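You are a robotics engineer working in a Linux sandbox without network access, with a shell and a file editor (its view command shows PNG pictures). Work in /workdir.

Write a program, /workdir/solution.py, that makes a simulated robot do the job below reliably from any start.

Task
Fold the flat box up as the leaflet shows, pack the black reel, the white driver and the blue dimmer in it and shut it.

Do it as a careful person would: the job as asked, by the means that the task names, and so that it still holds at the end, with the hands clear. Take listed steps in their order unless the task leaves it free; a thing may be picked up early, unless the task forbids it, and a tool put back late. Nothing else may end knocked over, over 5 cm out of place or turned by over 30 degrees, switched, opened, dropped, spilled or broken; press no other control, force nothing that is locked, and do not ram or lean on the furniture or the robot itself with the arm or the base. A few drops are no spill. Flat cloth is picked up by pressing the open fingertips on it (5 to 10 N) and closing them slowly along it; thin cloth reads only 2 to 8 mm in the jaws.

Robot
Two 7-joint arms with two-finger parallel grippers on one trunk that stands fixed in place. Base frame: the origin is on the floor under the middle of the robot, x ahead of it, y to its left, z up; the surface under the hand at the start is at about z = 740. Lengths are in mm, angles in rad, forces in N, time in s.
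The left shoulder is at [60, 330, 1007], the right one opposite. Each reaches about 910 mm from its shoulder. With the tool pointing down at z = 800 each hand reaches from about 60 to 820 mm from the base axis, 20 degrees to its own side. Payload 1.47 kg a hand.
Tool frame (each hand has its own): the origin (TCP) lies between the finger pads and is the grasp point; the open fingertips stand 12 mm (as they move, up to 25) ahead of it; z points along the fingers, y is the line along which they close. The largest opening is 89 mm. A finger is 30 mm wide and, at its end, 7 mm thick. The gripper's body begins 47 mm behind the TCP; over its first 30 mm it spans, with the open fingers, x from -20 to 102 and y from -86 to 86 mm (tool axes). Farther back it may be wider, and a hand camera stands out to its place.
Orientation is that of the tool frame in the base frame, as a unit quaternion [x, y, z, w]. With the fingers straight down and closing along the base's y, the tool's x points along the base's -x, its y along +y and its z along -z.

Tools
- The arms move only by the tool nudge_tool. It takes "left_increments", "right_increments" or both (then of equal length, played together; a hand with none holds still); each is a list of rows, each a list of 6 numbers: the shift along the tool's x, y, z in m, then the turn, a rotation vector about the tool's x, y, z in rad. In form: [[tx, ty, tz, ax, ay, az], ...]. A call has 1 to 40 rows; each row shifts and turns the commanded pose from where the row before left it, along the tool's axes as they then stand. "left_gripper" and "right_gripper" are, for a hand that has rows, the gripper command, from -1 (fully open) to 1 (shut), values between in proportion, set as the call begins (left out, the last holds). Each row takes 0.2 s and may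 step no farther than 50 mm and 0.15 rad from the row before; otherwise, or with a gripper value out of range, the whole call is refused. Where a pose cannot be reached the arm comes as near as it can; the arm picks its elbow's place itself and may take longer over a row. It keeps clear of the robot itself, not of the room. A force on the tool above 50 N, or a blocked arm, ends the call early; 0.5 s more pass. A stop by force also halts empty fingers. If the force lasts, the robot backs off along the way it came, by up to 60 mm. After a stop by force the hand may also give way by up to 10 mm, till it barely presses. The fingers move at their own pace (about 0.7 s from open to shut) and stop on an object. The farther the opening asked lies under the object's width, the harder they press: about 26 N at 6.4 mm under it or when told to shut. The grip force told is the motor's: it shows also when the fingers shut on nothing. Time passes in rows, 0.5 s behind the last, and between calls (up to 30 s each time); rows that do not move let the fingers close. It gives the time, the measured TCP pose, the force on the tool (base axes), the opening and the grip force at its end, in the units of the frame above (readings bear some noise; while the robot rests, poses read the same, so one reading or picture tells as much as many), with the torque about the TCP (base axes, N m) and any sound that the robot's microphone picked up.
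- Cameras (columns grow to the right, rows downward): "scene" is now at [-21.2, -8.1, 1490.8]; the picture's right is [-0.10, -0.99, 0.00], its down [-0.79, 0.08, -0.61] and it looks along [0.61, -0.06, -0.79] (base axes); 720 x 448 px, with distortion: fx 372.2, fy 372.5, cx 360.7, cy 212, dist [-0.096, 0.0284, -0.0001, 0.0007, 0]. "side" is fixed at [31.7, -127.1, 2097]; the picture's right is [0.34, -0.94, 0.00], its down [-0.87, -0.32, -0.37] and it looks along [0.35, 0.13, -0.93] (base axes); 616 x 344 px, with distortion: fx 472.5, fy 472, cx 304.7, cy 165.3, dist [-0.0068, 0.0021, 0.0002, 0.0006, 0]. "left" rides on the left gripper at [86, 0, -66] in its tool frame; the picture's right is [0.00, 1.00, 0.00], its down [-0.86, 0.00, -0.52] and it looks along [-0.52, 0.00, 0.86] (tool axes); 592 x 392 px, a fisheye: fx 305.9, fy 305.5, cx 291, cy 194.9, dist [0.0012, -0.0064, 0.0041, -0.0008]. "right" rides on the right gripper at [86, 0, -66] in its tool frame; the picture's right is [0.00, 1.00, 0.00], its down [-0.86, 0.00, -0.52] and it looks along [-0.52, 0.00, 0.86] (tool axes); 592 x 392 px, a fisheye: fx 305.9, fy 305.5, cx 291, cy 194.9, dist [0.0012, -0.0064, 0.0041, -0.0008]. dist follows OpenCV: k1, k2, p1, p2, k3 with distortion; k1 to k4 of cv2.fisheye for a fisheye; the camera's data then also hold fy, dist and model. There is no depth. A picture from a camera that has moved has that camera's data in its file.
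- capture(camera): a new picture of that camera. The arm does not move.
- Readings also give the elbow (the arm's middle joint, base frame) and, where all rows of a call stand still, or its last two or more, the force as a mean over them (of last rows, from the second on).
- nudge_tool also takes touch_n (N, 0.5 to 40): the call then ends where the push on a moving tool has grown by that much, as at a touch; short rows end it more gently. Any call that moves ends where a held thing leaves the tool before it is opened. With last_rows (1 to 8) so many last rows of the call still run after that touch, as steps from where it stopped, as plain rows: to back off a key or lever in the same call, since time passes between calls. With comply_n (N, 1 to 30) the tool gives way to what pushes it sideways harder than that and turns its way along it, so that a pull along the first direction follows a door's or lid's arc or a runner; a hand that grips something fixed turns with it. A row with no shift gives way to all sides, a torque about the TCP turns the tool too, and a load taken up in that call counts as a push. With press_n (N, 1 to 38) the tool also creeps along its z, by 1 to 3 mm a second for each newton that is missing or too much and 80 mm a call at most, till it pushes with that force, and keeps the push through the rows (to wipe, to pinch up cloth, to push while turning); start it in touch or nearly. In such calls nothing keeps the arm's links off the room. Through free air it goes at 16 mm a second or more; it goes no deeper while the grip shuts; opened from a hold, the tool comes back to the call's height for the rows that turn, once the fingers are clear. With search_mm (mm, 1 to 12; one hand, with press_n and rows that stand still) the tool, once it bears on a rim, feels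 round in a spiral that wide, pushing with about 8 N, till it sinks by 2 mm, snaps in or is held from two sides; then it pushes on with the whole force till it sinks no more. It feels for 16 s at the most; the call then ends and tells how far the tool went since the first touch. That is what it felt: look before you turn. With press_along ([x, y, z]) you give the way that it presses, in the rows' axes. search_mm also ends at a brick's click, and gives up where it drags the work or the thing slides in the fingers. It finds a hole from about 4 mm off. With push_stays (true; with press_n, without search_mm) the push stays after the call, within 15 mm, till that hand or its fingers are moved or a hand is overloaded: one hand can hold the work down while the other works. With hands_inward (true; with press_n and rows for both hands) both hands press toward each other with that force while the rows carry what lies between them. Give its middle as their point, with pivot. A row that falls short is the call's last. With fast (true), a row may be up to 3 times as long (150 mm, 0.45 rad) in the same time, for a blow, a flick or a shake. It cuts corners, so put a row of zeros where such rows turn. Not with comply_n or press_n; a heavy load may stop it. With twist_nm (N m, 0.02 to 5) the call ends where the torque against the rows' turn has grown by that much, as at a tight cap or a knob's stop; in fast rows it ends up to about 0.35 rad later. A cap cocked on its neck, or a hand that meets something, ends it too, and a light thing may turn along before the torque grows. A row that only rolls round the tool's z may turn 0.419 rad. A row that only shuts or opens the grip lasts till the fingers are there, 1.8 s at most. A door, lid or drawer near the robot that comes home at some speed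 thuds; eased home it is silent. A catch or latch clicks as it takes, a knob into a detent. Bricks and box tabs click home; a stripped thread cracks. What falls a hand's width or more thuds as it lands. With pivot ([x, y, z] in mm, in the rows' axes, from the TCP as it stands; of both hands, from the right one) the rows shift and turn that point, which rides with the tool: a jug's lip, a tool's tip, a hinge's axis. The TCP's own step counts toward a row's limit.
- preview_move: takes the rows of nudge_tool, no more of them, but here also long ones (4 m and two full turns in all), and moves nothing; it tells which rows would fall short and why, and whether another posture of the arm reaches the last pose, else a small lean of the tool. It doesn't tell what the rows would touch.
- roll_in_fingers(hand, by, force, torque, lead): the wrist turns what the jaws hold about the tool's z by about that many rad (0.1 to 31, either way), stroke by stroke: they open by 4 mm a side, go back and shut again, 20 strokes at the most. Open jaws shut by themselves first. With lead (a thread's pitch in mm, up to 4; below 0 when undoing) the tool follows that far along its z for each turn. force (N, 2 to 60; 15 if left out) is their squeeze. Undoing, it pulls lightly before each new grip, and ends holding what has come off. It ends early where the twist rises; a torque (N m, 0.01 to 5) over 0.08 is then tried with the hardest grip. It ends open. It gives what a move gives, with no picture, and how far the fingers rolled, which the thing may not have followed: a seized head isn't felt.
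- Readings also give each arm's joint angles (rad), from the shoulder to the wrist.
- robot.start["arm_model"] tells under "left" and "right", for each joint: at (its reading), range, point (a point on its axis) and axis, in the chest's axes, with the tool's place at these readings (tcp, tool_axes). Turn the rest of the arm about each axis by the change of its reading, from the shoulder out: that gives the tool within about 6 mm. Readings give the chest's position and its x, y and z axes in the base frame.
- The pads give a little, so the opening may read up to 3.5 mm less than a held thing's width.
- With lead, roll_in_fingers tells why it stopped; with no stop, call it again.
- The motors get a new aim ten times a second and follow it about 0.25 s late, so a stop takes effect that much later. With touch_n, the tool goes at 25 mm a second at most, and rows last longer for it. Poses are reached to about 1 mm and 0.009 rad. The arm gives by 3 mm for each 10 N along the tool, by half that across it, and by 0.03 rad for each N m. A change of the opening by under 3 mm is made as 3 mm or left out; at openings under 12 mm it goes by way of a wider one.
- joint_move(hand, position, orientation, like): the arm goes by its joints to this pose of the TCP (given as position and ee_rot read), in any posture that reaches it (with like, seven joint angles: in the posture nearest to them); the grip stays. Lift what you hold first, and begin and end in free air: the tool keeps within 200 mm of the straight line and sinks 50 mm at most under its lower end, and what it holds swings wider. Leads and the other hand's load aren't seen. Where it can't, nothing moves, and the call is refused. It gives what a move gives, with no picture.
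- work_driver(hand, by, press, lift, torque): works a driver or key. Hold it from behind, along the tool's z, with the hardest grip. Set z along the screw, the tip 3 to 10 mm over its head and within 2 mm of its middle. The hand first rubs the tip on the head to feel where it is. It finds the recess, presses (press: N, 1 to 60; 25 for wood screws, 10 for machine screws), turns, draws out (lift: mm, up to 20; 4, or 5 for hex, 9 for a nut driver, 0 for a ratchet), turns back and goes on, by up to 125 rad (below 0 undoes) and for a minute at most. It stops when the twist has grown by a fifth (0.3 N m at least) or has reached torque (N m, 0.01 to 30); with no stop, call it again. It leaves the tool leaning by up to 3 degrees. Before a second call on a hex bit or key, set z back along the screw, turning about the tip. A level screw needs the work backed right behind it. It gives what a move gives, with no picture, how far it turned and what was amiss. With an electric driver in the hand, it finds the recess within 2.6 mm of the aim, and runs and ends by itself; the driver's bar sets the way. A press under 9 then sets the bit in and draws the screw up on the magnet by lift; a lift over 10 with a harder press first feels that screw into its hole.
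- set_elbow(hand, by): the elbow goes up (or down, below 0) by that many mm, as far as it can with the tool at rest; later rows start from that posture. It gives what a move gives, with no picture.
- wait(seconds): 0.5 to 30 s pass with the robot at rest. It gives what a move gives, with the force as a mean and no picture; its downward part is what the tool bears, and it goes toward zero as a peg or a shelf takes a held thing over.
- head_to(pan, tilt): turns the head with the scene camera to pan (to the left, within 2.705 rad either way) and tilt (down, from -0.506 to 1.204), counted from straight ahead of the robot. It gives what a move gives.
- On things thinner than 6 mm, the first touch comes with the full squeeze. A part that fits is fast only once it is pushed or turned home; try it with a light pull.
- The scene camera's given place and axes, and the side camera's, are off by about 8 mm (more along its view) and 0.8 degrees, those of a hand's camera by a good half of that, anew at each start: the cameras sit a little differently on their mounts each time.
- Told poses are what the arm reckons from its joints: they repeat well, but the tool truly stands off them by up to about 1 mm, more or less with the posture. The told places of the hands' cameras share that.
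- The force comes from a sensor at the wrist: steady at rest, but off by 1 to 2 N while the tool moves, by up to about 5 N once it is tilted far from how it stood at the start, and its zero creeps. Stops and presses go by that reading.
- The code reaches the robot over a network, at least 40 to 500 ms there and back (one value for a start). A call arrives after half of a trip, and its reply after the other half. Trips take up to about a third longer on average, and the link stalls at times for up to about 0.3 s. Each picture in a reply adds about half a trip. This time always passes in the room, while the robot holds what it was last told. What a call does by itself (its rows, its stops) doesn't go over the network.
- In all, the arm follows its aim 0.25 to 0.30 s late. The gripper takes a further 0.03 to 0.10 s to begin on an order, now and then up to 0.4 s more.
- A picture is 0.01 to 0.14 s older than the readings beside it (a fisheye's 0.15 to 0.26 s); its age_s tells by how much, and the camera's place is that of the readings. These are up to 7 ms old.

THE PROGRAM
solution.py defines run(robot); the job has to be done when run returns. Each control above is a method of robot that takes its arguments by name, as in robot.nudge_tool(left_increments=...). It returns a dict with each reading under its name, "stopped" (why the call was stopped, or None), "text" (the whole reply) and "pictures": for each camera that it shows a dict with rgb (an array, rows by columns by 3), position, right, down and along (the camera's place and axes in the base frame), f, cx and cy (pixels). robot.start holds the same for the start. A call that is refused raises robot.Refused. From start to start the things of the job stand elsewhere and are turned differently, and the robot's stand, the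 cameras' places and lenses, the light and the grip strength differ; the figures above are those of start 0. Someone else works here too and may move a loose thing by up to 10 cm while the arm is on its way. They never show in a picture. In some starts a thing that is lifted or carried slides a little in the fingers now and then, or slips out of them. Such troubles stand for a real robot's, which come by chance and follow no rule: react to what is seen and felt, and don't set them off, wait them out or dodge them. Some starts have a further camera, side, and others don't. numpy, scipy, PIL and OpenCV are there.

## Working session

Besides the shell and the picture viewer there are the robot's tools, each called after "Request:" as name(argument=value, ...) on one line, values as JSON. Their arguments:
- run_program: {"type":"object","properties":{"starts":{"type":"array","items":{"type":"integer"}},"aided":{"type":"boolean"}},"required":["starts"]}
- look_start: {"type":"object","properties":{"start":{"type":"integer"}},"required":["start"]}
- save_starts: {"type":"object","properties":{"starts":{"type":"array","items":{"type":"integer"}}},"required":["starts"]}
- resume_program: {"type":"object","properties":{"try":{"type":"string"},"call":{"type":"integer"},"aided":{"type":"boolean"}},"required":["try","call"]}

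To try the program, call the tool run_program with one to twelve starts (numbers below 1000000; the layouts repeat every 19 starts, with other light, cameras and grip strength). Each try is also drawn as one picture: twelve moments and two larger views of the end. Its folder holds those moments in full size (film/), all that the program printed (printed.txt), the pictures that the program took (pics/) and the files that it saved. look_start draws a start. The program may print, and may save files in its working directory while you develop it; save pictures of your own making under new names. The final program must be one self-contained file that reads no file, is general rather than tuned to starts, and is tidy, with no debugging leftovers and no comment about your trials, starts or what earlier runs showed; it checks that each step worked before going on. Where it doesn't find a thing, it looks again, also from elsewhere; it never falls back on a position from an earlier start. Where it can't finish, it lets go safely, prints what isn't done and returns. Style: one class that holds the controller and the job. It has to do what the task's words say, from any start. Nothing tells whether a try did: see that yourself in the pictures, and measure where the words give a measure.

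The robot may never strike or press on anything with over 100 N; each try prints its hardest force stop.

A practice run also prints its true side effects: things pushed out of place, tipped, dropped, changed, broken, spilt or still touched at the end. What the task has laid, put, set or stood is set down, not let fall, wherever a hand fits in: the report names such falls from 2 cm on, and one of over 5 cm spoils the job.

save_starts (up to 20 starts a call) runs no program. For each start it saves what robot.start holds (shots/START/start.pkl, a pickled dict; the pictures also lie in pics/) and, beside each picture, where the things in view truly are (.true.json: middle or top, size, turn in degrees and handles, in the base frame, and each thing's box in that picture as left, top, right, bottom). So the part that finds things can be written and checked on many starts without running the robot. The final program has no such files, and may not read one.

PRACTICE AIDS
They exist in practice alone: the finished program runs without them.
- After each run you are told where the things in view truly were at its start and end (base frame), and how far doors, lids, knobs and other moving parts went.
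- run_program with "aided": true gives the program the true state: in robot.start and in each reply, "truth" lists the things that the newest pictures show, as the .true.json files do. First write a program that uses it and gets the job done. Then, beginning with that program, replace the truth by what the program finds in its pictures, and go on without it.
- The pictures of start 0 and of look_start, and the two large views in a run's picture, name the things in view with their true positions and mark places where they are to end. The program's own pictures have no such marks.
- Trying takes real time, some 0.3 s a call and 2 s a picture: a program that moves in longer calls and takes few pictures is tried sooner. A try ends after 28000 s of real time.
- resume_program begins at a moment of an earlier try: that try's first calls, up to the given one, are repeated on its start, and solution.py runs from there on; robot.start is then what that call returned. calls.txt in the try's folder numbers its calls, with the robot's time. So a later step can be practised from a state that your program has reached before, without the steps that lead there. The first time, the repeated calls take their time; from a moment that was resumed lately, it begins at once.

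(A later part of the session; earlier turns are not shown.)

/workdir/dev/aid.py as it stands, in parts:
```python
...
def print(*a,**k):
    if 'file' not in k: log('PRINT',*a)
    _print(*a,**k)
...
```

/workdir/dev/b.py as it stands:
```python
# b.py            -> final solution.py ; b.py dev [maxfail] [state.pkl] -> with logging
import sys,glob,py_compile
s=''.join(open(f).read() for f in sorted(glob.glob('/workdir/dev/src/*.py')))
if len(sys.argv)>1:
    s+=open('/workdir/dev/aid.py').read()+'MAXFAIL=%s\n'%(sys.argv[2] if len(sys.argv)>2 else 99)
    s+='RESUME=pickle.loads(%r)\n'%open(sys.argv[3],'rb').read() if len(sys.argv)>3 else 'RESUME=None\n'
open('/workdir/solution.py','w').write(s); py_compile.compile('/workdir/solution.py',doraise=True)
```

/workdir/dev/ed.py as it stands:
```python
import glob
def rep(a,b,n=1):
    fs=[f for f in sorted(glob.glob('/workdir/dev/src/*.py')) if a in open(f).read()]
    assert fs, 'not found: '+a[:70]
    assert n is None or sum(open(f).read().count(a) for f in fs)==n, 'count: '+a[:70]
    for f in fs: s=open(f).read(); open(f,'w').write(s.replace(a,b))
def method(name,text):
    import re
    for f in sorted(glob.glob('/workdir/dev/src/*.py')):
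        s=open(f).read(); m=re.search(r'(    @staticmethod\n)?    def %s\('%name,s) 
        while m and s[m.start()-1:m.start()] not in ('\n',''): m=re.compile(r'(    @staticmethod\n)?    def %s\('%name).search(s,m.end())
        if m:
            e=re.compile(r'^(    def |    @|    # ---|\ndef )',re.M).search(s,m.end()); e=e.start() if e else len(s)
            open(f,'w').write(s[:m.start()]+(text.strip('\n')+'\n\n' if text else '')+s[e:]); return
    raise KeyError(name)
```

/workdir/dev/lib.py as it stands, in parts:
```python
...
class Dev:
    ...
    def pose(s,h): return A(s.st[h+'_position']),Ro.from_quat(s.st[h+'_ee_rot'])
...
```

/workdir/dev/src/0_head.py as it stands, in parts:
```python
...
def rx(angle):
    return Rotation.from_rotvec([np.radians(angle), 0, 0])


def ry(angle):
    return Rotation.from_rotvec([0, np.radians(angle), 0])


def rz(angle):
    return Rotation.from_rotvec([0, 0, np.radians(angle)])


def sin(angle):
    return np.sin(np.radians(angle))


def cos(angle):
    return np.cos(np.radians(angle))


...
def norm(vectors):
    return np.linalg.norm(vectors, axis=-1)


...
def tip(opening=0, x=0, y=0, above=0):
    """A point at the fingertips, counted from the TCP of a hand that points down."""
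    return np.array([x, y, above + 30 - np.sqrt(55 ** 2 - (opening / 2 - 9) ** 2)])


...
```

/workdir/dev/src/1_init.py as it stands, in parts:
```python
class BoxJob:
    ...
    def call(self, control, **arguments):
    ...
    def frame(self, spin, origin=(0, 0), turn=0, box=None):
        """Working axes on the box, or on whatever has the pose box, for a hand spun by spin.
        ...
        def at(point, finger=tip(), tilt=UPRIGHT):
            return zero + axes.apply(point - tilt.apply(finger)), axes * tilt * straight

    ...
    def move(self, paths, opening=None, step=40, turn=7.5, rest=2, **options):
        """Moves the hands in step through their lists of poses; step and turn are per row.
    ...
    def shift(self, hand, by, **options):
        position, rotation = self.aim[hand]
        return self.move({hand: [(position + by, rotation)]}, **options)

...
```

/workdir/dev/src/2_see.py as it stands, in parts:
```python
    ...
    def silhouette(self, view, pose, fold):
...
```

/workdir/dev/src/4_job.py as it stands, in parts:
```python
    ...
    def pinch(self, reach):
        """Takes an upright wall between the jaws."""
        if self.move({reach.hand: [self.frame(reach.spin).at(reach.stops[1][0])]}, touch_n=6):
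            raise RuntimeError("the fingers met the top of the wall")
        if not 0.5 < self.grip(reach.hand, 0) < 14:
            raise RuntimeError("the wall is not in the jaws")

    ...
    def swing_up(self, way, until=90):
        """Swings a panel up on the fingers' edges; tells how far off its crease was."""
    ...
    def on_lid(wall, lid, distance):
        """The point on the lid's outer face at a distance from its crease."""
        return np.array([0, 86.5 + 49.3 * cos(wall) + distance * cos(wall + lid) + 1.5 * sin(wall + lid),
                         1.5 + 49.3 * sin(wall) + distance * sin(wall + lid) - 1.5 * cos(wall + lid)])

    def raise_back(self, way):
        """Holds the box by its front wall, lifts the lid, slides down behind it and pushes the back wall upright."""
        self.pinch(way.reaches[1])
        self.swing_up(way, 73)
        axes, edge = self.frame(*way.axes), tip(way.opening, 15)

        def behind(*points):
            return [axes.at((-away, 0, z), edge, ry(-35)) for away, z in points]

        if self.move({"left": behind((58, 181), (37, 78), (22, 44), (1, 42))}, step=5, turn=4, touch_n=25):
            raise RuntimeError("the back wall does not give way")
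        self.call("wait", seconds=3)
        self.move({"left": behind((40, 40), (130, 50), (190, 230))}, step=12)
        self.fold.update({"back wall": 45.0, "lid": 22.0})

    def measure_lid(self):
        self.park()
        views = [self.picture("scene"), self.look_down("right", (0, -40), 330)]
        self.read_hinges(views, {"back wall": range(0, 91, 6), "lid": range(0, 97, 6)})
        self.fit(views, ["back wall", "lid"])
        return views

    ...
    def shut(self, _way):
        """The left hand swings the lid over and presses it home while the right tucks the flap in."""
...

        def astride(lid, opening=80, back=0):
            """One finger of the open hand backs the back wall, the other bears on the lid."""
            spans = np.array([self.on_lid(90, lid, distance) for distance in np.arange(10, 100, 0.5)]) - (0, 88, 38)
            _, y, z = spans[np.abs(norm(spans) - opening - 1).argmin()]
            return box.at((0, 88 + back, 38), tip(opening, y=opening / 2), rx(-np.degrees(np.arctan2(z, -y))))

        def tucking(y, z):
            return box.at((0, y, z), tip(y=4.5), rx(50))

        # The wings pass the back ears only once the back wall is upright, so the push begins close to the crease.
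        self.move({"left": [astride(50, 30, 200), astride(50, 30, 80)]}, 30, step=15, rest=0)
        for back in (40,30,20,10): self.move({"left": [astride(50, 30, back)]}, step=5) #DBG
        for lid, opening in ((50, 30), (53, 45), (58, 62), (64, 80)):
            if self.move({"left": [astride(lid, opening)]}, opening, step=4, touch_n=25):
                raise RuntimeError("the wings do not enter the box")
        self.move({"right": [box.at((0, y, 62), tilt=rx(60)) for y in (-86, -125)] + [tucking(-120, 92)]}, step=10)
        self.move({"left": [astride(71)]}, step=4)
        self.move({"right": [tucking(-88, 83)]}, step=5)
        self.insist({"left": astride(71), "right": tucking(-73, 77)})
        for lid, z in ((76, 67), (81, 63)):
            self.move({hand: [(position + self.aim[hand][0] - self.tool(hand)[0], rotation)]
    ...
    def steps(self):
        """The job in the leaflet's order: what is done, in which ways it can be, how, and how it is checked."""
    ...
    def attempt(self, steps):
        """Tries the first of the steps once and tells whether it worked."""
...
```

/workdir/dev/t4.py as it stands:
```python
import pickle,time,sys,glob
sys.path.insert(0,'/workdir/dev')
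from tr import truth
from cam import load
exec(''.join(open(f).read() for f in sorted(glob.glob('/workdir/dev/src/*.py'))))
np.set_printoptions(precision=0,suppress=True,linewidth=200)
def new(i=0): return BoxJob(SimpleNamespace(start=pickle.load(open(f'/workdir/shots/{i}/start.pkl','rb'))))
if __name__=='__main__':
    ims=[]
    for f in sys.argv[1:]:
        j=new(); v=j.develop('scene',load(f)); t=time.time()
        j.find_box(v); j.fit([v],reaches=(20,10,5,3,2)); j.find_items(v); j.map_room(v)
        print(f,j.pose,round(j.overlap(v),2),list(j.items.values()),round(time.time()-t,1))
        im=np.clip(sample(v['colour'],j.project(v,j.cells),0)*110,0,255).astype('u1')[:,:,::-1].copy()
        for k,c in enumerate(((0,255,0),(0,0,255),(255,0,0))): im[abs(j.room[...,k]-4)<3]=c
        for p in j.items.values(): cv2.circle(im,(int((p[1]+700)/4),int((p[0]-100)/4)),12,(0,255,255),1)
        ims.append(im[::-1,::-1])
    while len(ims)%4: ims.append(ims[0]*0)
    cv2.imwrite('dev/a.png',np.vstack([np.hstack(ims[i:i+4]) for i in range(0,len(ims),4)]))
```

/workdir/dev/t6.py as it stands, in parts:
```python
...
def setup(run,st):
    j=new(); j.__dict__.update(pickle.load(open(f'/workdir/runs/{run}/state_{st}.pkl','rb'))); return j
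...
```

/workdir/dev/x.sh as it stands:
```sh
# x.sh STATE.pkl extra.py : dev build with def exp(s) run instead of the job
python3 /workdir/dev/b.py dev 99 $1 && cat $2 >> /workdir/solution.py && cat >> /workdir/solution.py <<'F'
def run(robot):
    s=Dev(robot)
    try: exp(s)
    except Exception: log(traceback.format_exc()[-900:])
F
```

View /workdir/runs/039_start0/film.png

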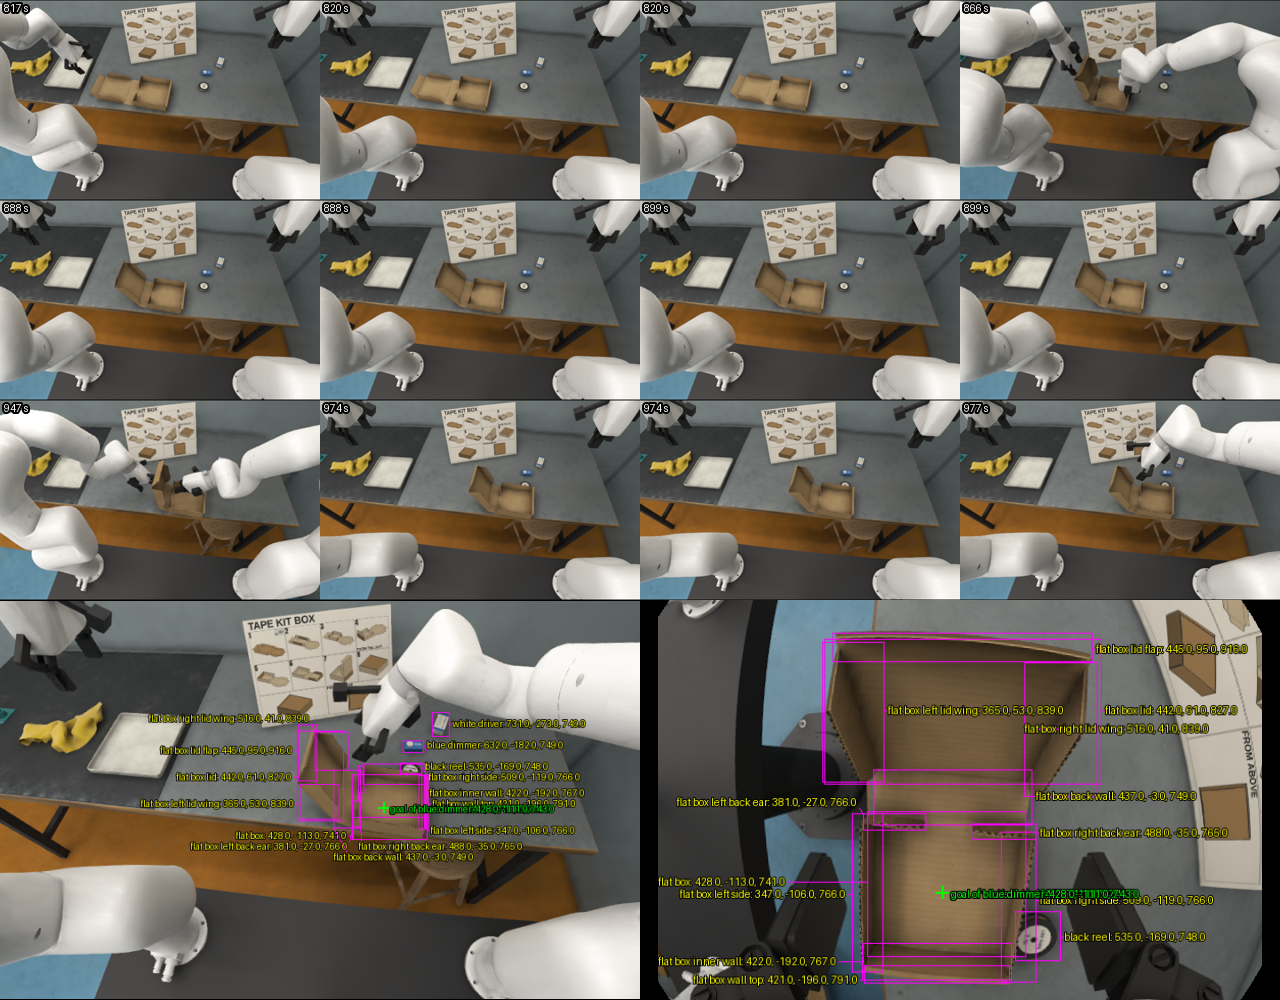

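```bash
cd /workdir
cat dev/src/2_see.py; cat dev/t6.py
```

```text
    # ------------------------------------------------------------------ cameras

    def picture(self, camera):
        return self.develop(camera, self.call("capture", camera=camera)["pictures"][camera])

    def develop(self, camera, raw):
        """Adds the colours relative to the table's and a map of how card-like they are."""
        view = dict(raw, camera=camera)
        rgb = np.asarray(raw["rgb"], np.float32) + 1
        seen = sample(rgb, self.project(view, self.bare_table))
        seen = seen[np.abs(np.log(seen[:, 0] / seen[:, 2])) < 0.28]
        seen = seen[(seen[:, 1] > 45) & (seen[:, 1] < 175)]
        if len(seen) > 40:
            self.grey[camera] = np.median(seen, 0)
        view["colour"] = rgb / self.grey[camera]
        red, _, blue = np.moveaxis(view["colour"], -1, 0)
        view["card"] = (red - blue) / 0.73
        hue = np.log(cv2.GaussianBlur(red, (0, 0), 0.8) / cv2.GaussianBlur(blue, (0, 0), 0.8))
        view["lit"] = cv2.medianBlur(red.copy(), 5) > 0.45
        view["is card"] = np.float32((hue > 0.32) & (hue < 0.95) & view["lit"])
        return view

    def eye(self, view, mount=None):
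        """Place and axes (rows) of a picture's camera, corrected for how it sits on its mount."""
        mount = self.mount[view["camera"]] if mount is None else mount
        axes = np.array([view["right"], view["down"], view["along"]])
        return view["position"] + mount[:3] @ axes, cv2.Rodrigues(np.radians(mount[3:]))[0] @ axes

    def project(self, view, points, mount=None):
        place, axes = self.eye(view, mount)
        x, y, z = np.moveaxis((points - place) @ axes.T, -1, 0)
        k = view["dist"]
        radius = np.hypot(x, y) + 1e-9
        angle = np.arctan2(radius, z)
        if view["model"] == "fisheye":
            t2 = np.minimum(angle, 1.3) ** 2
            scale = angle * (1 + t2 * (k[0] + t2 * (k[1] + t2 * (k[2] + t2 * k[3])))) / radius
            u, v = x * scale, y * scale
        else:
            scale = np.tan(np.minimum(angle, 1.1)) / radius
            a, b = x * scale, y * scale
            r2 = a * a + b * b
            scale = 1 + r2 * (k[0] + r2 * (k[1] + r2 * k[4]))
            u = a * scale + 2 * k[2] * a * b + k[3] * (r2 + 2 * a * a)
            v = b * scale + k[2] * (r2 + 2 * b * b) + 2 * k[3] * a * b
        return np.stack([u * view["f"] + view["cx"], v * view["fy"] + view["cy"]], -1)

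    # ------------------------------------------------------------------ seeing the box

    @staticmethod
    def panel_frames(fold):
        """Rotation and shift that take each panel from the flat blank to its folded place."""
        frames = {"floor": (np.eye(3), np.array([0, 0, 1.5]))}
        for name, (parent, way, crease, _) in PANELS.items():
            if parent:
                turn, shift = frames[parent]
                bend = cv2.Rodrigues(np.radians(fold[name]) * np.array([way[1], -way[0], 0.0]))[0]
                pivot = crease * np.array([*way, 0.0])
                frames[name] = (turn @ bend, shift + turn @ (pivot - bend @ pivot))
        return frames

    def rim(self, fold):
        """Box-frame points on all panel edges, with the edge's direction and the panel's normal."""
        parts = [(self.edges[name][0] @ turn[:, :2].T + shift, self.edges[name][1] @ turn[:, :2].T,
                  np.tile(turn[:, 2], (len(self.edges[name][0]), 1)))
                 for name, (turn, shift) in self.panel_frames(fold).items()]
        return [np.concatenate(part) for part in zip(*parts)]

    def silhouette(self, view, pose, fold):
        points, _, normals = self.rim(fold)
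        layers = self.project(view, placed(points + np.linspace(-1.5, 1.5, 4)[:, None, None] * normals, pose))
        mask = np.zeros(view["card"].shape, np.uint8)
        for name in PANELS:
            for layer in layers[:, self.owner == name]:
                cv2.fillPoly(mask, [np.int32(layer * 8)], 1, shift=3)
        return np.float32(cv2.morphologyEx(mask, cv2.MORPH_CLOSE, np.ones((3, 3))))

    def match_edges(self, view, pose, fold, reach):
        """Finds the card's outline in a picture within reach of where the model puts it."""
        points, directions, normals = self.rim(fold)
        centre, beside, face = (self.project(view, placed(points + step, pose))
                                for step in (0, directions, 1.5 * normals))
        per_mm = norm(beside - centre)
        across = (beside - centre)[:, ::-1] * [1, -1] / per_mm[:, None]
        covered = sample(self.silhouette(view, pose, fold),
                         centre[:, None] + np.array([-6, -4, 4, 6, -9, 9])[:, None] * across[:, None])
        behind, before = covered[:, :2].mean(1), covered[:, 2:4].mean(1)
        across *= np.where(behind > before, 1, -1)[:, None]
        chosen = np.flatnonzero((np.abs(behind - before) > 0.9) & (covered[:, 4:].min(1) < 0.1))
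        if not len(chosen):
            return chosen, np.zeros((0, 2)), np.zeros(0)

        # The edge shows at the border of the face turned to the camera, plus part of the dark cut.
        spot = placed(points, pose)
        facing = np.sign(np.sum((self.eye(view)[0] - spot) * (placed(points + normals, pose) - spot), 1))
        shift = facing * np.sum((face - centre) * across, 1)
        shift = np.where(shift > 0, shift, 0.3 * shift)[chosen]

        span = int(2 * max(2.0, reach * np.median(per_mm[chosen]))) + 8
        steps = np.arange(-span, span + 1) / 2
        across = across[chosen]
        line = centre[chosen, None] + (steps + shift[:, None])[..., None] * across[:, None]
        windows = np.lib.stride_tricks.sliding_window_view(sample(view["card"], line), 17, axis=1)
        inner, outer = windows[..., :3].mean(-1), windows[..., -3:].mean(-1)
        drop = windows[..., 3:8].mean(-1) - windows[..., 9:14].mean(-1)
        drop = np.where((outer < 0.3) & (outer > -0.3) & (inner - outer > 0.3) & np.isfinite(drop), drop, 0)
        rows, best = np.arange(len(chosen)), drop.argmax(1)
        good = (drop[rows, best] > 0.22) & (best > 0) & (best < drop.shape[1] - 1)
        rows, best = rows[good], best[good]
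        low, mid, high = (drop[rows, best + i] for i in (-1, 0, 1))
        found = steps[best + 8] + 0.25 * (low - high) / (low - 2 * mid + high - 1e-9)
        return chosen[rows], across[rows], np.sum(centre[chosen[rows]] * across[rows], 1) + found

    def fit(self, views, hinges=(), calibrate=False, reaches=(10, 5, 3, 2)):
        """Fits the box's pose, the given hinges and, on request, the camera mounts to pictures.

        Returns how many edge points agree with the result.
        """
        cameras = sorted({view["camera"] for view in views}) if calibrate else []
        guess = np.r_[self.pose, [self.fold[name] for name in hinges], np.zeros(6 * len(cameras))]
        doubt = np.r_[[20, 20, 5], [10] * len(hinges), [5, 5, 8, 0.6, 0.6, 0.6] * len(cameras)]
        values = np.concatenate([guess[:3 + len(hinges)]] + [self.mount[camera] for camera in cameras])

        def unpack(values):
            return (values[:3], {**self.fold, **dict(zip(hinges, values[3:]))},
                    {**self.mount, **dict(zip(cameras, values[3 + len(hinges):].reshape(-1, 6)))})

        def misses(values):
            pose, fold, mount = unpack(values)
            points = placed(self.rim(fold)[0], pose)
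            return np.concatenate([np.sum(self.project(view, points[index], mount[view["camera"]]) * across, 1) - found
                                   for view, (index, across, found) in zip(views, matches)]
                                  + [(values - guess) / doubt])

        for reach in reaches:
            matches = [self.match_edges(view, self.pose, self.fold, reach) for view in views]
            values = least_squares(misses, values, loss="cauchy", f_scale=reach / 4, x_scale=doubt, max_nfev=12).x
            self.pose, self.fold, self.mount = unpack(values)
        return int(np.sum(np.abs(misses(values)[:-len(values)]) < 1.0))

    def find_box(self, view):
        """Searches the whole table for the box's outline."""
        pixels = self.project(view, self.cells)
        card = sample(view["is card"], pixels, 0)
        reach = np.arange(-110, 111) * CELL
        patch = np.stack(np.meshgrid(reach + 450, reach + 100, [TABLE], indexing="ij"), -1)[:, :, 0]
        padded = cv2.copyMakeBorder(card, 110, 110, 110, 110, cv2.BORDER_CONSTANT)
        best = 0
        for yaw in range(-180, 180, 3):
            shape = sample(self.silhouette(view, (450, 100, yaw), self.fold), self.project(view, patch), 0)
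            pattern = 2 * shape - cv2.dilate(shape, np.ones((9, 9)))
            score = cv2.matchTemplate(padded, pattern, cv2.TM_CCORR) / shape.sum()
            if score.max() > best:
                best = score.max()
                self.pose = np.r_[self.cells[np.unravel_index(score.argmax(), score.shape)][:2], yaw]
        return best > 0.6

# t6.py RUN state pose|- pics... : fit and draw matches
from t4 import *
np.set_printoptions(precision=1)
def setup(run,st):
    j=new(); j.__dict__.update(pickle.load(open(f'/workdir/runs/{run}/state_{st}.pkl','rb'))); return j
def view(j,run,n):
    f=glob.glob(f'/workdir/runs/{run}/pics/{n}*.png')[0]; return j.develop(f[:-4].split('_')[-1],load(f))
def draw(j,views,S=1.25):
    ims=[]
    for v in views:
        im=cv2.resize(np.ascontiguousarray(v['rgb'][:,:,::-1]),None,fx=S,fy=S,interpolation=cv2.INTER_CUBIC)
        P=j.project(v,placed(j.rim(j.fold)[0],j.pose)); idx,ac,fo=j.match_edges(v,j.pose,j.fold,3)
        for p in P[::2]:
            if np.abs(p).max()<2000: cv2.circle(im,tuple(np.int32((p+.5)*S)),0,(0,0,255),-1)
        for i,a,f in zip(idx,ac,fo):
            p=P[i]+a*(f-P[i]@a); cv2.circle(im,tuple(np.int32((p+.5)*S)),1,(0,255,0),-1)
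        ims.append(cv2.resize(im,(int(im.shape[1]*392*S/im.shape[0]),int(392*S))))
    cv2.imwrite('/workdir/dev/a.png',np.hstack(ims))
if __name__=='__main__':
    run,st,pose=sys.argv[1:4]; j=setup(run,st)
    if pose!='-': j.pose=np.array(eval(pose),float)
    V=[view(j,run,n) for n in sys.argv[4:]]; print(j.pose); print(j.fit(V),j.pose); draw(j,V)
def pic_at(run,call):
    import os
    caps=[int(l.split()[0]) for l in open(f'/workdir/runs/{run}/calls.txt') if 'capture' in l]
    pics=sorted(f for f in os.listdir(f'/workdir/runs/{run}/pics') if f.endswith('png') and f[:3]!='000')
    return pics[caps.index(call)][:3]
```

```bash
cd /workdir && cat > /tmp/e.py <<'E'
exec(open('/workdir/dev/ed.py').read())
method('raise_back','''    def raise_back(self, way):
        """Holds the box by its front wall, props the lid up, reaches under it and swings the back wall upright."""
        self.pinch(way.reaches[1])
        axes, edge = self.frame(*way.axes), tip(way.opening, 15)

        def behind(*points):
            return [axes.at((-radius * cos(angle), 0, 1.5 + radius * sin(angle)), edge, ry(-35))
                    for angle, radius in points]

        if self.fold["back wall"] + self.fold["lid"] < 40:
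            self.swing_up(way, 78)
            self.call("wait", seconds=10)
            self.move({"left": behind((60, 200), (40, 200), (22, 205))}, step=12, rest=0)
        self.move({"left": behind((5, 220))}, step=15, rest=2)
        for a in ((7,160),(9,120),(12,90),(18,60),(30,58),(45,58),(60,59),(75,60)): self.move({"left": behind(a)}, step=5, touch_n=15) #DBG
        if self.move({"left": behind((93, 60))}, step=5, touch_n=15):
            raise RuntimeError("the back wall does not give way")
        self.call("wait", seconds=3)
        self.move({"left": behind((60, 62), (30, 70), (15, 180), (45, 280))}, step=12)
        self.fold.update({"back wall": 45.0, "lid": 25.0})
''')
rep('''        def astride(lid, opening=80, back=0):''','''        def astride(lid, opening=80, away=0):''')
rep('''            return box.at((0, 88 + back, 38), tip(opening, y=opening / 2), rx(-np.degrees(np.arctan2(z, -y))))
''','''            return box.at(np.add((0, 88, 38), away), tip(opening, y=opening / 2), rx(-np.degrees(np.arctan2(z, -y))))
''')
rep('''        self.move({"left": [astride(50, 30, 200), astride(50, 30, 80)]}, 30, step=15, rest=0)
        for back in (40,30,20,10): self.move({"left": [astride(50, 30, back)]}, step=5) #DBG
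''','''        arc = [astride(50, 30, self.on_lid(wall, 50, 20) - self.on_lid(90, 50, 20)) for wall in range(25, 90, 13)]
        self.move({"left": [astride(50, 30, (0, 200, 0)), arc[0]]}, 30, step=15, rest=0)
        for a in arc: self.move({"left": [a]}, step=5) #DBG
''')
E
python3 /tmp/e.py && cat > dev/x1.py <<'E'

def exp(self):
    S={s.name:s for s in self.steps()}
    if self.attempt([S['raise the back wall'],S['shut the lid']]): self.attempt([S['shut the lid']])
E
sh dev/x.sh runs/036_start0/state_340.pkl dev/x1.py
```

```text
(no output)
```

Request:
resume_program(try="036_start0", call=340, aided=true)

```text
start 0: the program ran to its end; ended at 1015 s after 79 calls; force stops 0; side effects: none; picture: runs/040_start0/film.png
truly, at the start (base frame, mm): flat box middle [503.0, 103.0, 741.0], turned 34.0 degrees; black reel middle [529.0, -162.0, 748.0], turned -102.0 degrees; flat box inside top [503.0, 105.0, 743.0], turned 34.0 degrees; white driver middle [731.0, -273.0, 749.0], turned 161.0 degrees; blue dimmer middle [632.0, -182.0, 749.0], turned -84.0 degrees; flat box back wall middle [442.0, 196.0, 741.0], turned to -0.0 degrees (shut 90.0, open 0.0); flat box left back ear middle [354.0, 136.0, 741.0], turned to 0.0 degrees (shut 90.0, open 0.0); flat box left side middle [415.0, 44.0, 741.0], turned to 0.0 degrees (shut 90.0, open 0.0); flat box right back ear middle [530.0, 254.0, 741.0], turned to 0.0 degrees (shut 90.0, open 0.0); flat box right side middle [592.0, 162.0, 741.0], turned to -0.0 degrees (shut 90.0, open 0.0); flat box lid middle [383.0, 284.0, 741.0], turned to -0.0 degrees (shut 90.0, open 0.0); flat box left lid wing middle [301.0, 233.0, 741.0], turned to 0.0 degrees (shut 90.0, open 0.0); flat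 box front wall middle [565.0, 11.0, 741.0], turned to -0.0 degrees (shut 90.0, open 0.0); flat box left front ear middle [478.0, -49.0, 741.0], turned to -0.0 degrees (shut 90.0, open 0.0); flat box right lid wing middle [461.0, 340.0, 741.0], turned to 0.0 degrees (shut 90.0, open 0.0); flat box wall top middle [581.0, -12.0, 741.0], turned to -0.0 degrees (shut 90.0, open 0.0)
truly, at the end (base frame, mm): flat box middle [451.0, 101.0, 741.0], turned -5.0 degrees; black reel middle [529.0, -162.0, 748.0], turned -102.0 degrees; flat box inside top [451.0, 103.0, 743.0], turned -5.0 degrees; white driver middle [731.0, -273.0, 749.0], turned 161.0 degrees; blue dimmer middle [632.0, -182.0, 749.0], turned -84.0 degrees; flat box lid flap middle [458.0, 187.0, 950.0], turned to 59.8 degrees (shut 90.0, open 0.0); flat box wall top middle [444.0, 18.0, 791.0], turned to 87.7 degrees (shut 90.0, open 0.0); flat box inner wall middle [444.0, 22.0, 767.0], turned to 91.4 degrees (shut 90.0, open 0.0); flat box front wall middle [444.0, 14.0, 766.0], turned to 89.4 degrees (shut 90.0, open 0.0); flat box right lid wing middle [534.0, 187.0, 862.0], turned to 94.9 degrees (shut 90.0, open 0.0); flat box left lid wing middle [382.0, 199.0, 862.0], turned to 91.9 degrees (shut 90.0, open 0.0); flat box lid middle [460.0, 212.0, 861.0], turned to 44.3 degrees (shut 90.0, open 0.0); flat box right side middle [531.0, 94.0, 766.0], turned to 91.5 degrees (shut 90.0, open 0.0); flat box left side middle [370.0, 108.0, 766.0], turned to 90.9 degrees (shut 90.0, open 0.0); flat box right back ear middle [511.0, 180.0, 765.0], turned to 89.5 degrees (shut 90.0, open 0.0); flat box left back ear middle [404.0, 189.0, 766.0], turned to 89.3 degrees (shut 90.0, open 0.0)
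truly, parts that move: flat box back wall turns from 90 (shut) to 0 (open) degrees: -0 at the start, -0 to 90.6 on the way, 74.8 at the end; flat box left back ear turns from 90 (shut) to 0 (open) degrees: 0 at the start, 0 to 92.9 on the way, 89.3 at the end; flat box left side turns from 90 (shut) to 0 (open) degrees: 0 at the start, 0 to 90.9 on the way, 90.9 at the end; flat box right back ear turns from 90 (shut) to 0 (open) degrees: 0 at the start, 0 to 92 on the way, 89.5 at the end; flat box right side turns from 90 (shut) to 0 (open) degrees: -0 at the start, -0 to 91.5 on the way, 91.5 at the end; flat box lid turns from 90 (shut) to 0 (open) degrees: -0 at the start, -0 to 77 on the way, 44.3 at the end; flat box left lid wing turns from 90 (shut) to 0 (open) degrees: 0 at the start, 0 to 92.8 on the way, 91.9 at the end; flat box front wall turns from 90 (shut) to 0 (open) degrees: -0 at the start, -0 to 90.5 on the way, 89.4 at the end
```

```bash
cd /workdir && grep -v '^ *J ' runs/040_start0/full.txt | sed -n '19,100p' | cut -c1-170
```

```text
17 swing_up  L[  1.  205.9 160.6] F[-0.4 -0.2  0.7] w70.0 R[  0.2 -83.   12.2] F[ 0.4  0.9 -0.7] w9.2 F=52 L=43 BW=30 [449. 107.  -5.]
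18 swing_up  L[  0.6 141.4 182.3] F[-0.4 -0.2  0.8] w70.0 R[  0.1 -83.   12.2] F[ 1.   1.4 -1. ] w9.2 L=52 BW=42
19 raise_back  L[  0.5 141.4 182.3] F[-0.4 -0.3  0.6] w70.0 R[  0.2 -83.   12.1] F[ 0.2  1.2 -0.5] w9.2 
20 raise_back  L[  1.  288.7  70.2] F[-1.1  0.5 -0.4] w70.0 R[  0.1 -82.9  12.1] F[ 0.7  0.8 -0.3] w9.5 L=25 BW=15 FW=90
21 raise_back  L[  0.5 317.9  12.2] F[-1.1  0.7 -0.3] w70.0 R[  0.2 -82.9  12.1] F[ 0.5  0.3 -0.3] w9.5 
22 raise_back  L[  0.5 258.   12.9] F[-1.   0.5 -0.2] w70.0 R[  0.1 -82.9  12.1] F[ 0.5  0.3 -0.6] w9.2 
23 raise_back  L[  1.  221.3  15.2] F[-0.9 -6.1 -7.8] w70.0 R[  0.9 -84.7  11.9] F[ 0.4  4.2 -1.1] w9.5 L=52 BW=-0 [449. 105.  -5.]
24 raise_back  L[ -0.7 186.   12.2] F[-0.9 -0.3 -0.1] w70.0 R[  0.4 -83.   12.1] F[ 0.5  1.1 -0.6] w9.5 L=40 BW=20 [449. 107.  -5.]
25 raise_back  L[  0.1 156.3  10.9] F[-1.1 -0.2 -0.3] w70.0 R[  0.4 -83.1  12.1] F[ 0.6  1.4 -0.8] w9.2 L=46 BW=25
26 raise_back  L[  0.7 148.6  21.6] F[-0.9  0.4  0.6] w70.0 R[  0.4 -82.9  12.2] F[ 0.5  0.8 -1. ] w9.2 BW=28 FW=90 [449. 108.  -5.]
27 raise_back  L[ -0.3 141.2  34.1] F[-1.3 -1.7  1.3] w70.0 R[ -0.  -83.3  12.2] F[ 1.1  3.2 -1.5] w9.2 L=38 BW=42 [449. 107.  -5.]
28 raise_back  L[ -0.1 129.5  44.6] F[-1.2 -1.8  0.8] w70.0 R[ -0.1 -83.1  12.3] F[ 1.   2.8 -1.4] w9.2 L=33 BW=54
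29 raise_back  L[ -0.2 115.4  51.4] F[-1.1 -1.1  0.4] w70.0 R[  0.1 -83.   12.2] F[ 0.6  2.2 -0.9] w9.2 BW=70
30 raise_back  L[-0.  96.7 53.5] F[-1.1 -2.2 -0.2] w70.0 R[  0.1 -83.3  12.2] F[ 0.4  2.6 -1. ] w9.2 L=29 BW=89
31 raise_back  L[-0.  96.7 53.4] F[-1.1 -1.7 -0.2] w70.0 R[  0.1 -83.2  12.2] F[ 0.2  2.5 -0.7] w9.2 
32 raise_back  L[ -1.6 296.5 190.6] F[-1.2  0.7 -0.1] w70.0 R[  0.3 -82.8  12.2] F[ 0.5  0.5 -0.9] w9.2 L=27 BW=42 FW=90
33 rise  L[ -1.6 296.5 190.5] F[-1.1  0.8 -0.2] w70.0 R[ -0.1 -83.1  11.1] F[ 0.4  0.3 -0.2] w29.2 IW=92
34 rise  L[ -1.6 296.5 190.5] F[-1.1  0.5 -0.3] w70.0 R[ -0.6 -82.9 115.2] F[0.3 0.2 0.1] w29.2 
35 travel  
36 park  
37 measure_lid  
38 travel  
39 look_down  
0-39 wall  FW87/89 WT85/88 IW95/92 BW44/42 L25/27 F44/52 NS90/91 NFE95/90 NBE89/93 NWg90/93 FS92/92 FFE92/90 FBE89/92 FWg94/96
40 travel  
41 survey  
41   at [450.4 108.3  -4.8] err [1.4 1.3 0.2] margins [34.]
42 travel  R[ -1.3 -81.4 109.7] F[ 0.2 -0.4 -0.2] w0.0 
43 travel  L[ -0.2 300.5 190.2] F[-1.4  0.6 -1.1] w0.0 R[ -1.4 -81.3 109.7] F[-0.1  0.1 -0. ] w0.0 
44 track  L[ -0.2 300.5 190.2] F[-0. -0. -0.] w0.0 R[ -1.4 -81.3 109.7] F[-0.1  0.1 -0. ] w0.0 
45 track  L[ -0.2 300.5 190.2] F[-0. -0. -0.] w0.0 R[ -1.4 -81.3 109.7] F[-0.1  0.1 -0. ] w0.0 
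45 TRACK [1.4 1.3 0.2] [1.1 2.  0.2]
46 press  L[  0.3 299.8 190.2] F[ 0.  -0.2 -0.2] w0.0 R[ -0.5 -81.1  60.2] F[-0.1  0.1  0.1] w0.0 
47 press  L[  0.2 299.8 190.3] F[-0.2 -0.1 -0. ] w0.0 R[  0.6 -81.   56.4] F[ 0.8  0.9 -4.4] w0.0 
48 press  L[  0.1 299.8 190.3] F[-0.1 -0.2 -0.1] w0.0 R[  0.7 -80.1  55.6] F[  1.9   1.4 -11. ] w0.0 FW=90
49 press  L[  0.1 299.7 190.3] F[-0.1 -0.2 -0.2] w0.0 R[  0.7 -80.4  55.6] F[  0.9   0.5 -12.5] w0.0 
50 shut  L[  0.9 145.4  26.8] F[-0.1 -0.4 -0.3] w29.9 R[  0.7 -80.5  55.6] F[  1.2   0.4 -12.9] w0.0 
51 shut  L[  0.2 146.7  27.2] F[-0.3 -0.1 -0.1] w29.9 R[  0.7 -80.5  55.6] F[  1.1   0.5 -12.8] w0.0 
52 shut  L[ -0.3 135.4  37.9] F[-0.3 -0.4 -0.2] w29.9 R[  0.7 -80.5  55.6] F[  1.3   0.6 -13. ] w0.0 BW=48
53 shut  L[  0.7 123.5  45.9] F[-0.2 -0.4 -0.1] w29.9 R[  0.7 -80.5  55.6] F[  1.    0.8 -13. ] w0.0 BW=60
54 shut  L[ -0.3 109.6  50.7] F[-0.6 -1.6 -0.2] w29.9 R[  0.7 -80.5  55.6] F[  1.    0.5 -12.8] w0.0 L=29 BW=71
55 shut  L[-0.6 95.  52.8] F[-0.8 -1.1 -0.9] w29.9 R[  0.8 -80.5  55.6] F[  1.    0.7 -13. ] w0.0 L=31 BW=83
56 shut  L[-0.7 81.4 50.9] F[ 1.1 -3.3 -1.4] w29.9 R[  0.8 -80.5  55.6] F[  0.9   0.8 -12.9] w0.0 L=42 BW=91
57 shut  L[-0.3 74.2 56.2] F[-0.3 -2.2 -0.4] w45.2 R[  0.8 -80.6  55.4] F[  0.6   0.7 -12.5] w0.0 L=48 [450. 107.  -5.]
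58 shut  L[-0.6 65.9 59.9] F[ 0.1 -1.7 -0.4] w62.4 R[  0.8 -80.6  55.4] F[  0.9   0.8 -12.6] w0.0 L=54
59 shut  L[-1.2 55.8 62.3] F[ 0.6 -1.8 -0.4] w80.4 R[  0.8 -80.6  55.4] F[  0.6   1.  -12.7] w0.0 L=61
60 shut  L[-0.7 55.3 61.4] F[ 0.3 -0.5 -0.5] w80.8 R[   0.3 -122.7   89. ] F[-0.1  0.2 -0.1] w0.0 FW=89 [449. 106.  -5.]
61 shut  L[ 0.1 52.5 57.8] F[ 0.8 -0.8 -0.7] w80.8 R[   0.4 -122.7   89. ] F[-0.4  0.3 -0.1] w0.0 L=68 [449. 103.  -5.]
62 shut  L[ 0.6 53.5 60. ] F[ 3.  -1.6 -5.7] w81.9 R[  0.2 -92.3  78.9] F[-1.2  3.4  1.3] w0.0 F=76 L=72 BW=85 FBE=90 NBE=90 [450. 104.  -5.]
63 insist  L[ 1.3 53.7 60.8] F[ 2.1 -1.1 -6.4] w82.5 R[  0.5 -77.9  72.7] F[-0.8  3.   1.8] w0.0 F=93 FBE=89 NBE=89 [451. 105.  -5.]
64 insist  L[ 1.3 53.3 60.5] F[  1.5  -2.7 -11.3] w81.9 R[  0.4 -76.7  72.5] F[-1.1  3.6  4.7] w0.0 F=94
65 insist  L[ 1.3 53.6 60.4] F[  1.7  -2.5 -15.8] w82.8 R[  0.3 -76.5  72.7] F[-1.5  3.5  5.2] w0.0 
66 insist  L[ 1.3 53.9 60.3] F[  1.7  -3.5 -18.8] w84.3 R[ -0.  -76.1  73.8] F[-3.2  3.9  5.6] w0.0 F=92 L=73 [450. 105.  -5.]
67 shut  L[-1.3 53.  48.9] F[-0.7 -4.7 -7. ] w82.5 R[ -1.4 -74.4  65.3] F[0.3 2.8 0.5] w0.0 F=101 NWg=92 FWg=95 [449. 105.  -5.]
68 shut  L[-2.6 48.2 48. ] F[ 0.7 -3.4 -0.9] w81.6 R[ -0.2 -76.2  60.1] F[0.5 2.5 0.1] w0.0 F=107 L=74 [449. 101.  -4.]
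  ! 69 ['stopped in row 5 (left hand): the held thing left the tool; the commanded pose is now the measured one']
69 shut  L[-1.  49.3 50. ] F[ 1.7 -1.3 -1.2] w81.6 R[  0.2 -93.5  61.9] F[-0.7  1.1  0.5] w0.0 F=79 BW=86 [450. 101.  -5.]
70 shut  L[-0.3 50.  51.5] F[ 2.2 -1.9 -1.7] w81.3 R[   0.2 -103.2   62.3] F[-0.8  1.   0.7] w0.0 F=68 L=72 BW=89 [451. 100.  -5.]
71 shut  L[ 0.9 47.9 48.1] F[ 2.  -0.2 -3.8] w82.5 R[   0.1 -103.2   62.3] F[-0.5  1.1  1. ] w0.0 F=62 L=77 BW=86
72 shut  L[-0.5 63.7 60.4] F[ 2.  -1.7 -0.3] w80.4 R[   0.2 -103.2   62.4] F[-0.2  1.1 -0. ] w0.0 L=75 BW=87 [451. 101.  -5.]
73 rise  L[ -0.3  63.9 124.5] F[ 1.6 -0.7  1.4] w79.6 R[   0.2 -102.9   62.5] F[-0.2  0.4 -0.2] w0.0 [451. 102.  -5.]
74 rise  L[  0.   63.5 124.5] F[ 1.6 -1.   0.8] w79.6 R[  -0.5 -103.   124.6] F[-0.4  0.3  0.1] w0.0 F=60 L=58 BW=75 [451. 101.  -5.]
75 travel  L=44 BW=50
76 is_shut  
77 measure_lid  
78 travel  
79 look_down  
39-79 lid FAILED BW51/50 L44/44 F64/60 NBE89/89 FBE89/90
```

```bash
cd /workdir
cat > /tmp/e.py <<'E'
exec(open('/workdir/dev/ed.py').read())
method('raise_back','''    def raise_back(self, way):
        """Holds the box by its front wall, props the lid up, reaches under it and swings the back wall upright."""
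        self.pinch(way.reaches[1])
        axes, edge = self.frame(*way.axes), tip(way.opening, 15)

        def behind(*points):
            return [axes.at((-radius * cos(angle), 0, 1.5 + radius * sin(angle)), edge, ry(-35))
                    for angle, radius in points]

        self.swing_up(way, 102)
        self.call("wait", seconds=20)
        self.move({"left": behind((75, 200), (55, 205), (35, 210), (5, 220))}, step=15)
        if not self.move({"left": behind((18, 60))}, step=5, touch_n=12):
            self.move({"left": behind((30, 58), (45, 58), (60, 59), (75, 60), (93, 60))}, step=5, touch_n=12)
            self.call("wait", seconds=5)
            self.move({"left": behind((60, 62), (30, 70))}, step=12, rest=0)
        self.move({"left": behind((12, 200), (45, 280))}, step=15)
        self.fold.update({"back wall": 45.0, "lid": 30.0})
''')
method('insist','')
method('shut','''    def shut(self, _way):
        """The left hand swings the lid over and presses it home while the right tucks the flap in."""
        box = self.frame(180)

        def astride(lid, opening=80, away=0):
            """One finger of the open hand backs the back wall, the other bears on the lid."""
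            spans = np.array([self.on_lid(90, lid, distance) for distance in np.arange(10, 100, 0.5)]) - (0, 88, 38)
            _, y, z = spans[np.abs(norm(spans) - opening - 1).argmin()]
            return box.at(np.add((0, 88, 38), away), tip(opening, y=opening / 2), rx(-np.degrees(np.arctan2(z, -y))))

        def tucking(*points):
            return [box.at((0, y, z), tip(y=4.5), rx(50)) for y, z in points]

        def gently(paths, opening=None):
            if self.move(paths, opening, step=4, turn=2, touch_n=12):
                self.move({"left": [astride(50, 30, (0, 150, 40))]}, step=12)
                raise RuntimeError("the lid catches on something")

        # The wings pass the back ears only once the back wall is upright, so the push begins close to the crease.
        arc = [astride(50, 30, self.on_lid(wall, 50, 20) - self.on_lid(90, 50, 20)) for wall in range(25, 91, 13)]
        self.move({"left": [astride(50, 30, (0, 200, 0)), arc[0]]}, 30, step=15)
        gently({"left": arc})
        for lid, opening in ((53, 45), (58, 62), (64, 80), (71, 80)):
            gently({"left": [astride(lid, opening)]}, opening)
        self.move({"right": [box.at((0, y, 62), tilt=rx(60)) for y in (-86, -130)] + tucking((-125, 110))}, step=10)
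        for p in ((-88, 101), (-77, 95), (-70, 89)): self.move({"right": tucking(p)}, step=4) #DBG
        self.move({"left": [astride(74)], "right": tucking((-70.5, 75))}, step=3) #DBG
        self.move({"left": [astride(78)], "right": tucking((-71, 62))}, step=3)
        self.move({"left": [astride(82)], "right": tucking((-80, 62))}, step=3, rest=0)
        self.move({"right": tucking((-110, 68))}, step=8)
        self.move({"left": [astride(91)]}, step=3, turn=1.7, touch_n=10)
        self.fold.update({"back wall": 88.0, "lid": 92.0, "flap": 88.0})
        self.shift("left", rz(self.pose[2]).apply((0, 15, 15)), step=4)
''')
E
python3 /tmp/e.py; sh dev/x.sh runs/036_start0/state_340.pkl dev/x1.py
cat > dev/t7.py <<'E'
from t6 import *
import time
def two(j,v):
    sh=j.silhouette(v,j.pose,j.fold); ring=cv2.dilate(sh,np.ones((17,17)))-sh
    return round(float((sh*v['is card']).sum()/sh.sum()),2), round(float((ring*v['is card']).sum()/ring.sum()),2)
for run,st,calls in (('039_start0',29,(27,29)),('040_start0',39,(37,39)),('040_start0',0,(2,))):
    j=setup(run,st); import os
    caps=[l for l in open(f'/workdir/runs/{run}/calls.txt') if 'capture' in l]
    pics=sorted(f for f in os.listdir(f'/workdir/runs/{run}/pics') if f.endswith('png'))
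    print(len(caps),caps[-1][:40],pics)
E
cd dev && python3 t7.py
```

```text
76 409 977.3 s capture
 ['389_left.png', '391_scene.png', '394_left.png', '395_right.png', '417_scene.png', '419_right.png', '421_scene.png', '424_left.png', '425_right.png', '458_scene.png', '460_right.png']
76 419 1015.0 s capture
 ['389_left.png', '391_scene.png', '394_left.png', '395_right.png', '428_scene.png', '430_right.png', '432_scene.png', '435_left.png', '436_right.png', '469_scene.png', '471_right.png']
76 419 1015.0 s capture
 ['389_left.png', '391_scene.png', '394_left.png', '395_right.png', '428_scene.png', '430_right.png', '432_scene.png', '435_left.png', '436_right.png', '469_scene.png', '471_right.png']
```

Request:
resume_program(try="036_start0", call=340, aided=true)

```text
start 0: the program ran to its end; ended at 1019 s after 67 calls; force stops 0; side effects: none; picture: runs/041_start0/film.png
truly, at the start (base frame, mm): flat box middle [503.0, 103.0, 741.0], turned 34.0 degrees; black reel middle [529.0, -162.0, 748.0], turned -102.0 degrees; flat box inside top [503.0, 105.0, 743.0], turned 34.0 degrees; white driver middle [731.0, -273.0, 749.0], turned 161.0 degrees; blue dimmer middle [632.0, -182.0, 749.0], turned -84.0 degrees; flat box back wall middle [442.0, 196.0, 741.0], turned to -0.0 degrees (shut 90.0, open 0.0); flat box left back ear middle [354.0, 136.0, 741.0], turned to 0.0 degrees (shut 90.0, open 0.0); flat box left side middle [415.0, 44.0, 741.0], turned to 0.0 degrees (shut 90.0, open 0.0); flat box right back ear middle [530.0, 254.0, 741.0], turned to 0.0 degrees (shut 90.0, open 0.0); flat box right side middle [592.0, 162.0, 741.0], turned to -0.0 degrees (shut 90.0, open 0.0); flat box lid middle [383.0, 284.0, 741.0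], turned to -0.0 degrees (shut 90.0, open 0.0); flat box left lid wing middle [301.0, 233.0, 741.0], turned to 0.0 degrees (shut 90.0, open 0.0); flat box front wall middle [565.0, 11.0, 741.0], turned to -0.0 degrees (shut 90.0, open 0.0); flat box left front ear middle [478.0, -49.0, 741.0], turned to -0.0 degrees (shut 90.0, open 0.0); flat box right lid wing middle [461.0, 340.0, 741.0], turned to 0.0 degrees (shut 90.0, open 0.0); flat box wall top middle [581.0, -12.0, 741.0], turned to -0.0 degrees (shut 90.0, open 0.0)
truly, at the end (base frame, mm): flat box middle [449.0, 105.0, 741.0], turned -5.0 degrees; black reel middle [529.0, -162.0, 748.0], turned -102.0 degrees; flat box inside top [449.0, 107.0, 743.0], turned -5.0 degrees; white driver middle [731.0, -273.0, 749.0], turned 161.0 degrees; blue dimmer middle [632.0, -182.0, 749.0], turned -84.0 degrees; flat box lid flap middle [455.0, 166.0, 950.0], turned to 41.4 degrees (shut 90.0, open 0.0); flat box wall top middle [441.0, 22.0, 791.0], turned to 88.0 degrees (shut 90.0, open 0.0); flat box inner wall middle [441.0, 26.0, 767.0], turned to 91.2 degrees (shut 90.0, open 0.0); flat box front wall middle [440.0, 19.0, 766.0], turned to 89.4 degrees (shut 90.0, open 0.0); flat box right lid wing middle [531.0, 176.0, 858.0], turned to 95.4 degrees (shut 90.0, open 0.0); flat box lid middle [458.0, 202.0, 859.0], turned to 51.9 degrees (shut 90.0, open 0.0); flat box left lid wing middle [380.0, 190.0, 858.0], turned to 92.5 degrees (shut 90.0, open 0.0); flat box right side middle [529.0, 98.0, 766.0], turned to 91.5 degrees (shut 90.0, open 0.0); flat box left side middle [368.0, 113.0, 766.0], turned to 90.9 degrees (shut 90.0, open 0.0); flat box right back ear middle [510.0, 183.0, 765.0], turned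 to 89.9 degrees (shut 90.0, open 0.0); flat box left back ear middle [403.0, 194.0, 766.0], turned to 89.2 degrees (shut 90.0, open 0.0)
truly, parts that move: flat box back wall turns from 90 (shut) to 0 (open) degrees: -0 at the start, -0 to 90.6 on the way, 75.7 at the end; flat box left back ear turns from 90 (shut) to 0 (open) degrees: 0 at the start, 0 to 92.9 on the way, 89.2 at the end; flat box left side turns from 90 (shut) to 0 (open) degrees: 0 at the start, 0 to 90.9 on the way, 90.9 at the end; flat box right back ear turns from 90 (shut) to 0 (open) degrees: 0 at the start, 0 to 91.9 on the way, 89.9 at the end; flat box right side turns from 90 (shut) to 0 (open) degrees: -0 at the start, -0 to 91.5 on the way, 91.5 at the end; flat box lid turns from 90 (shut) to 0 (open) degrees: -0 at the start, -0 to 86.6 on the way, 51.9 at the end; flat box left lid wing turns from 90 (shut) to 0 (open) degrees: 0 at the start, 0 to 92.8 on the way, 92.5 at the end; flat box front wall turns from 90 (shut) to 0 (open) degrees: -0 at the start, -0 to 90.5 on the way, 89.4 at the end
```

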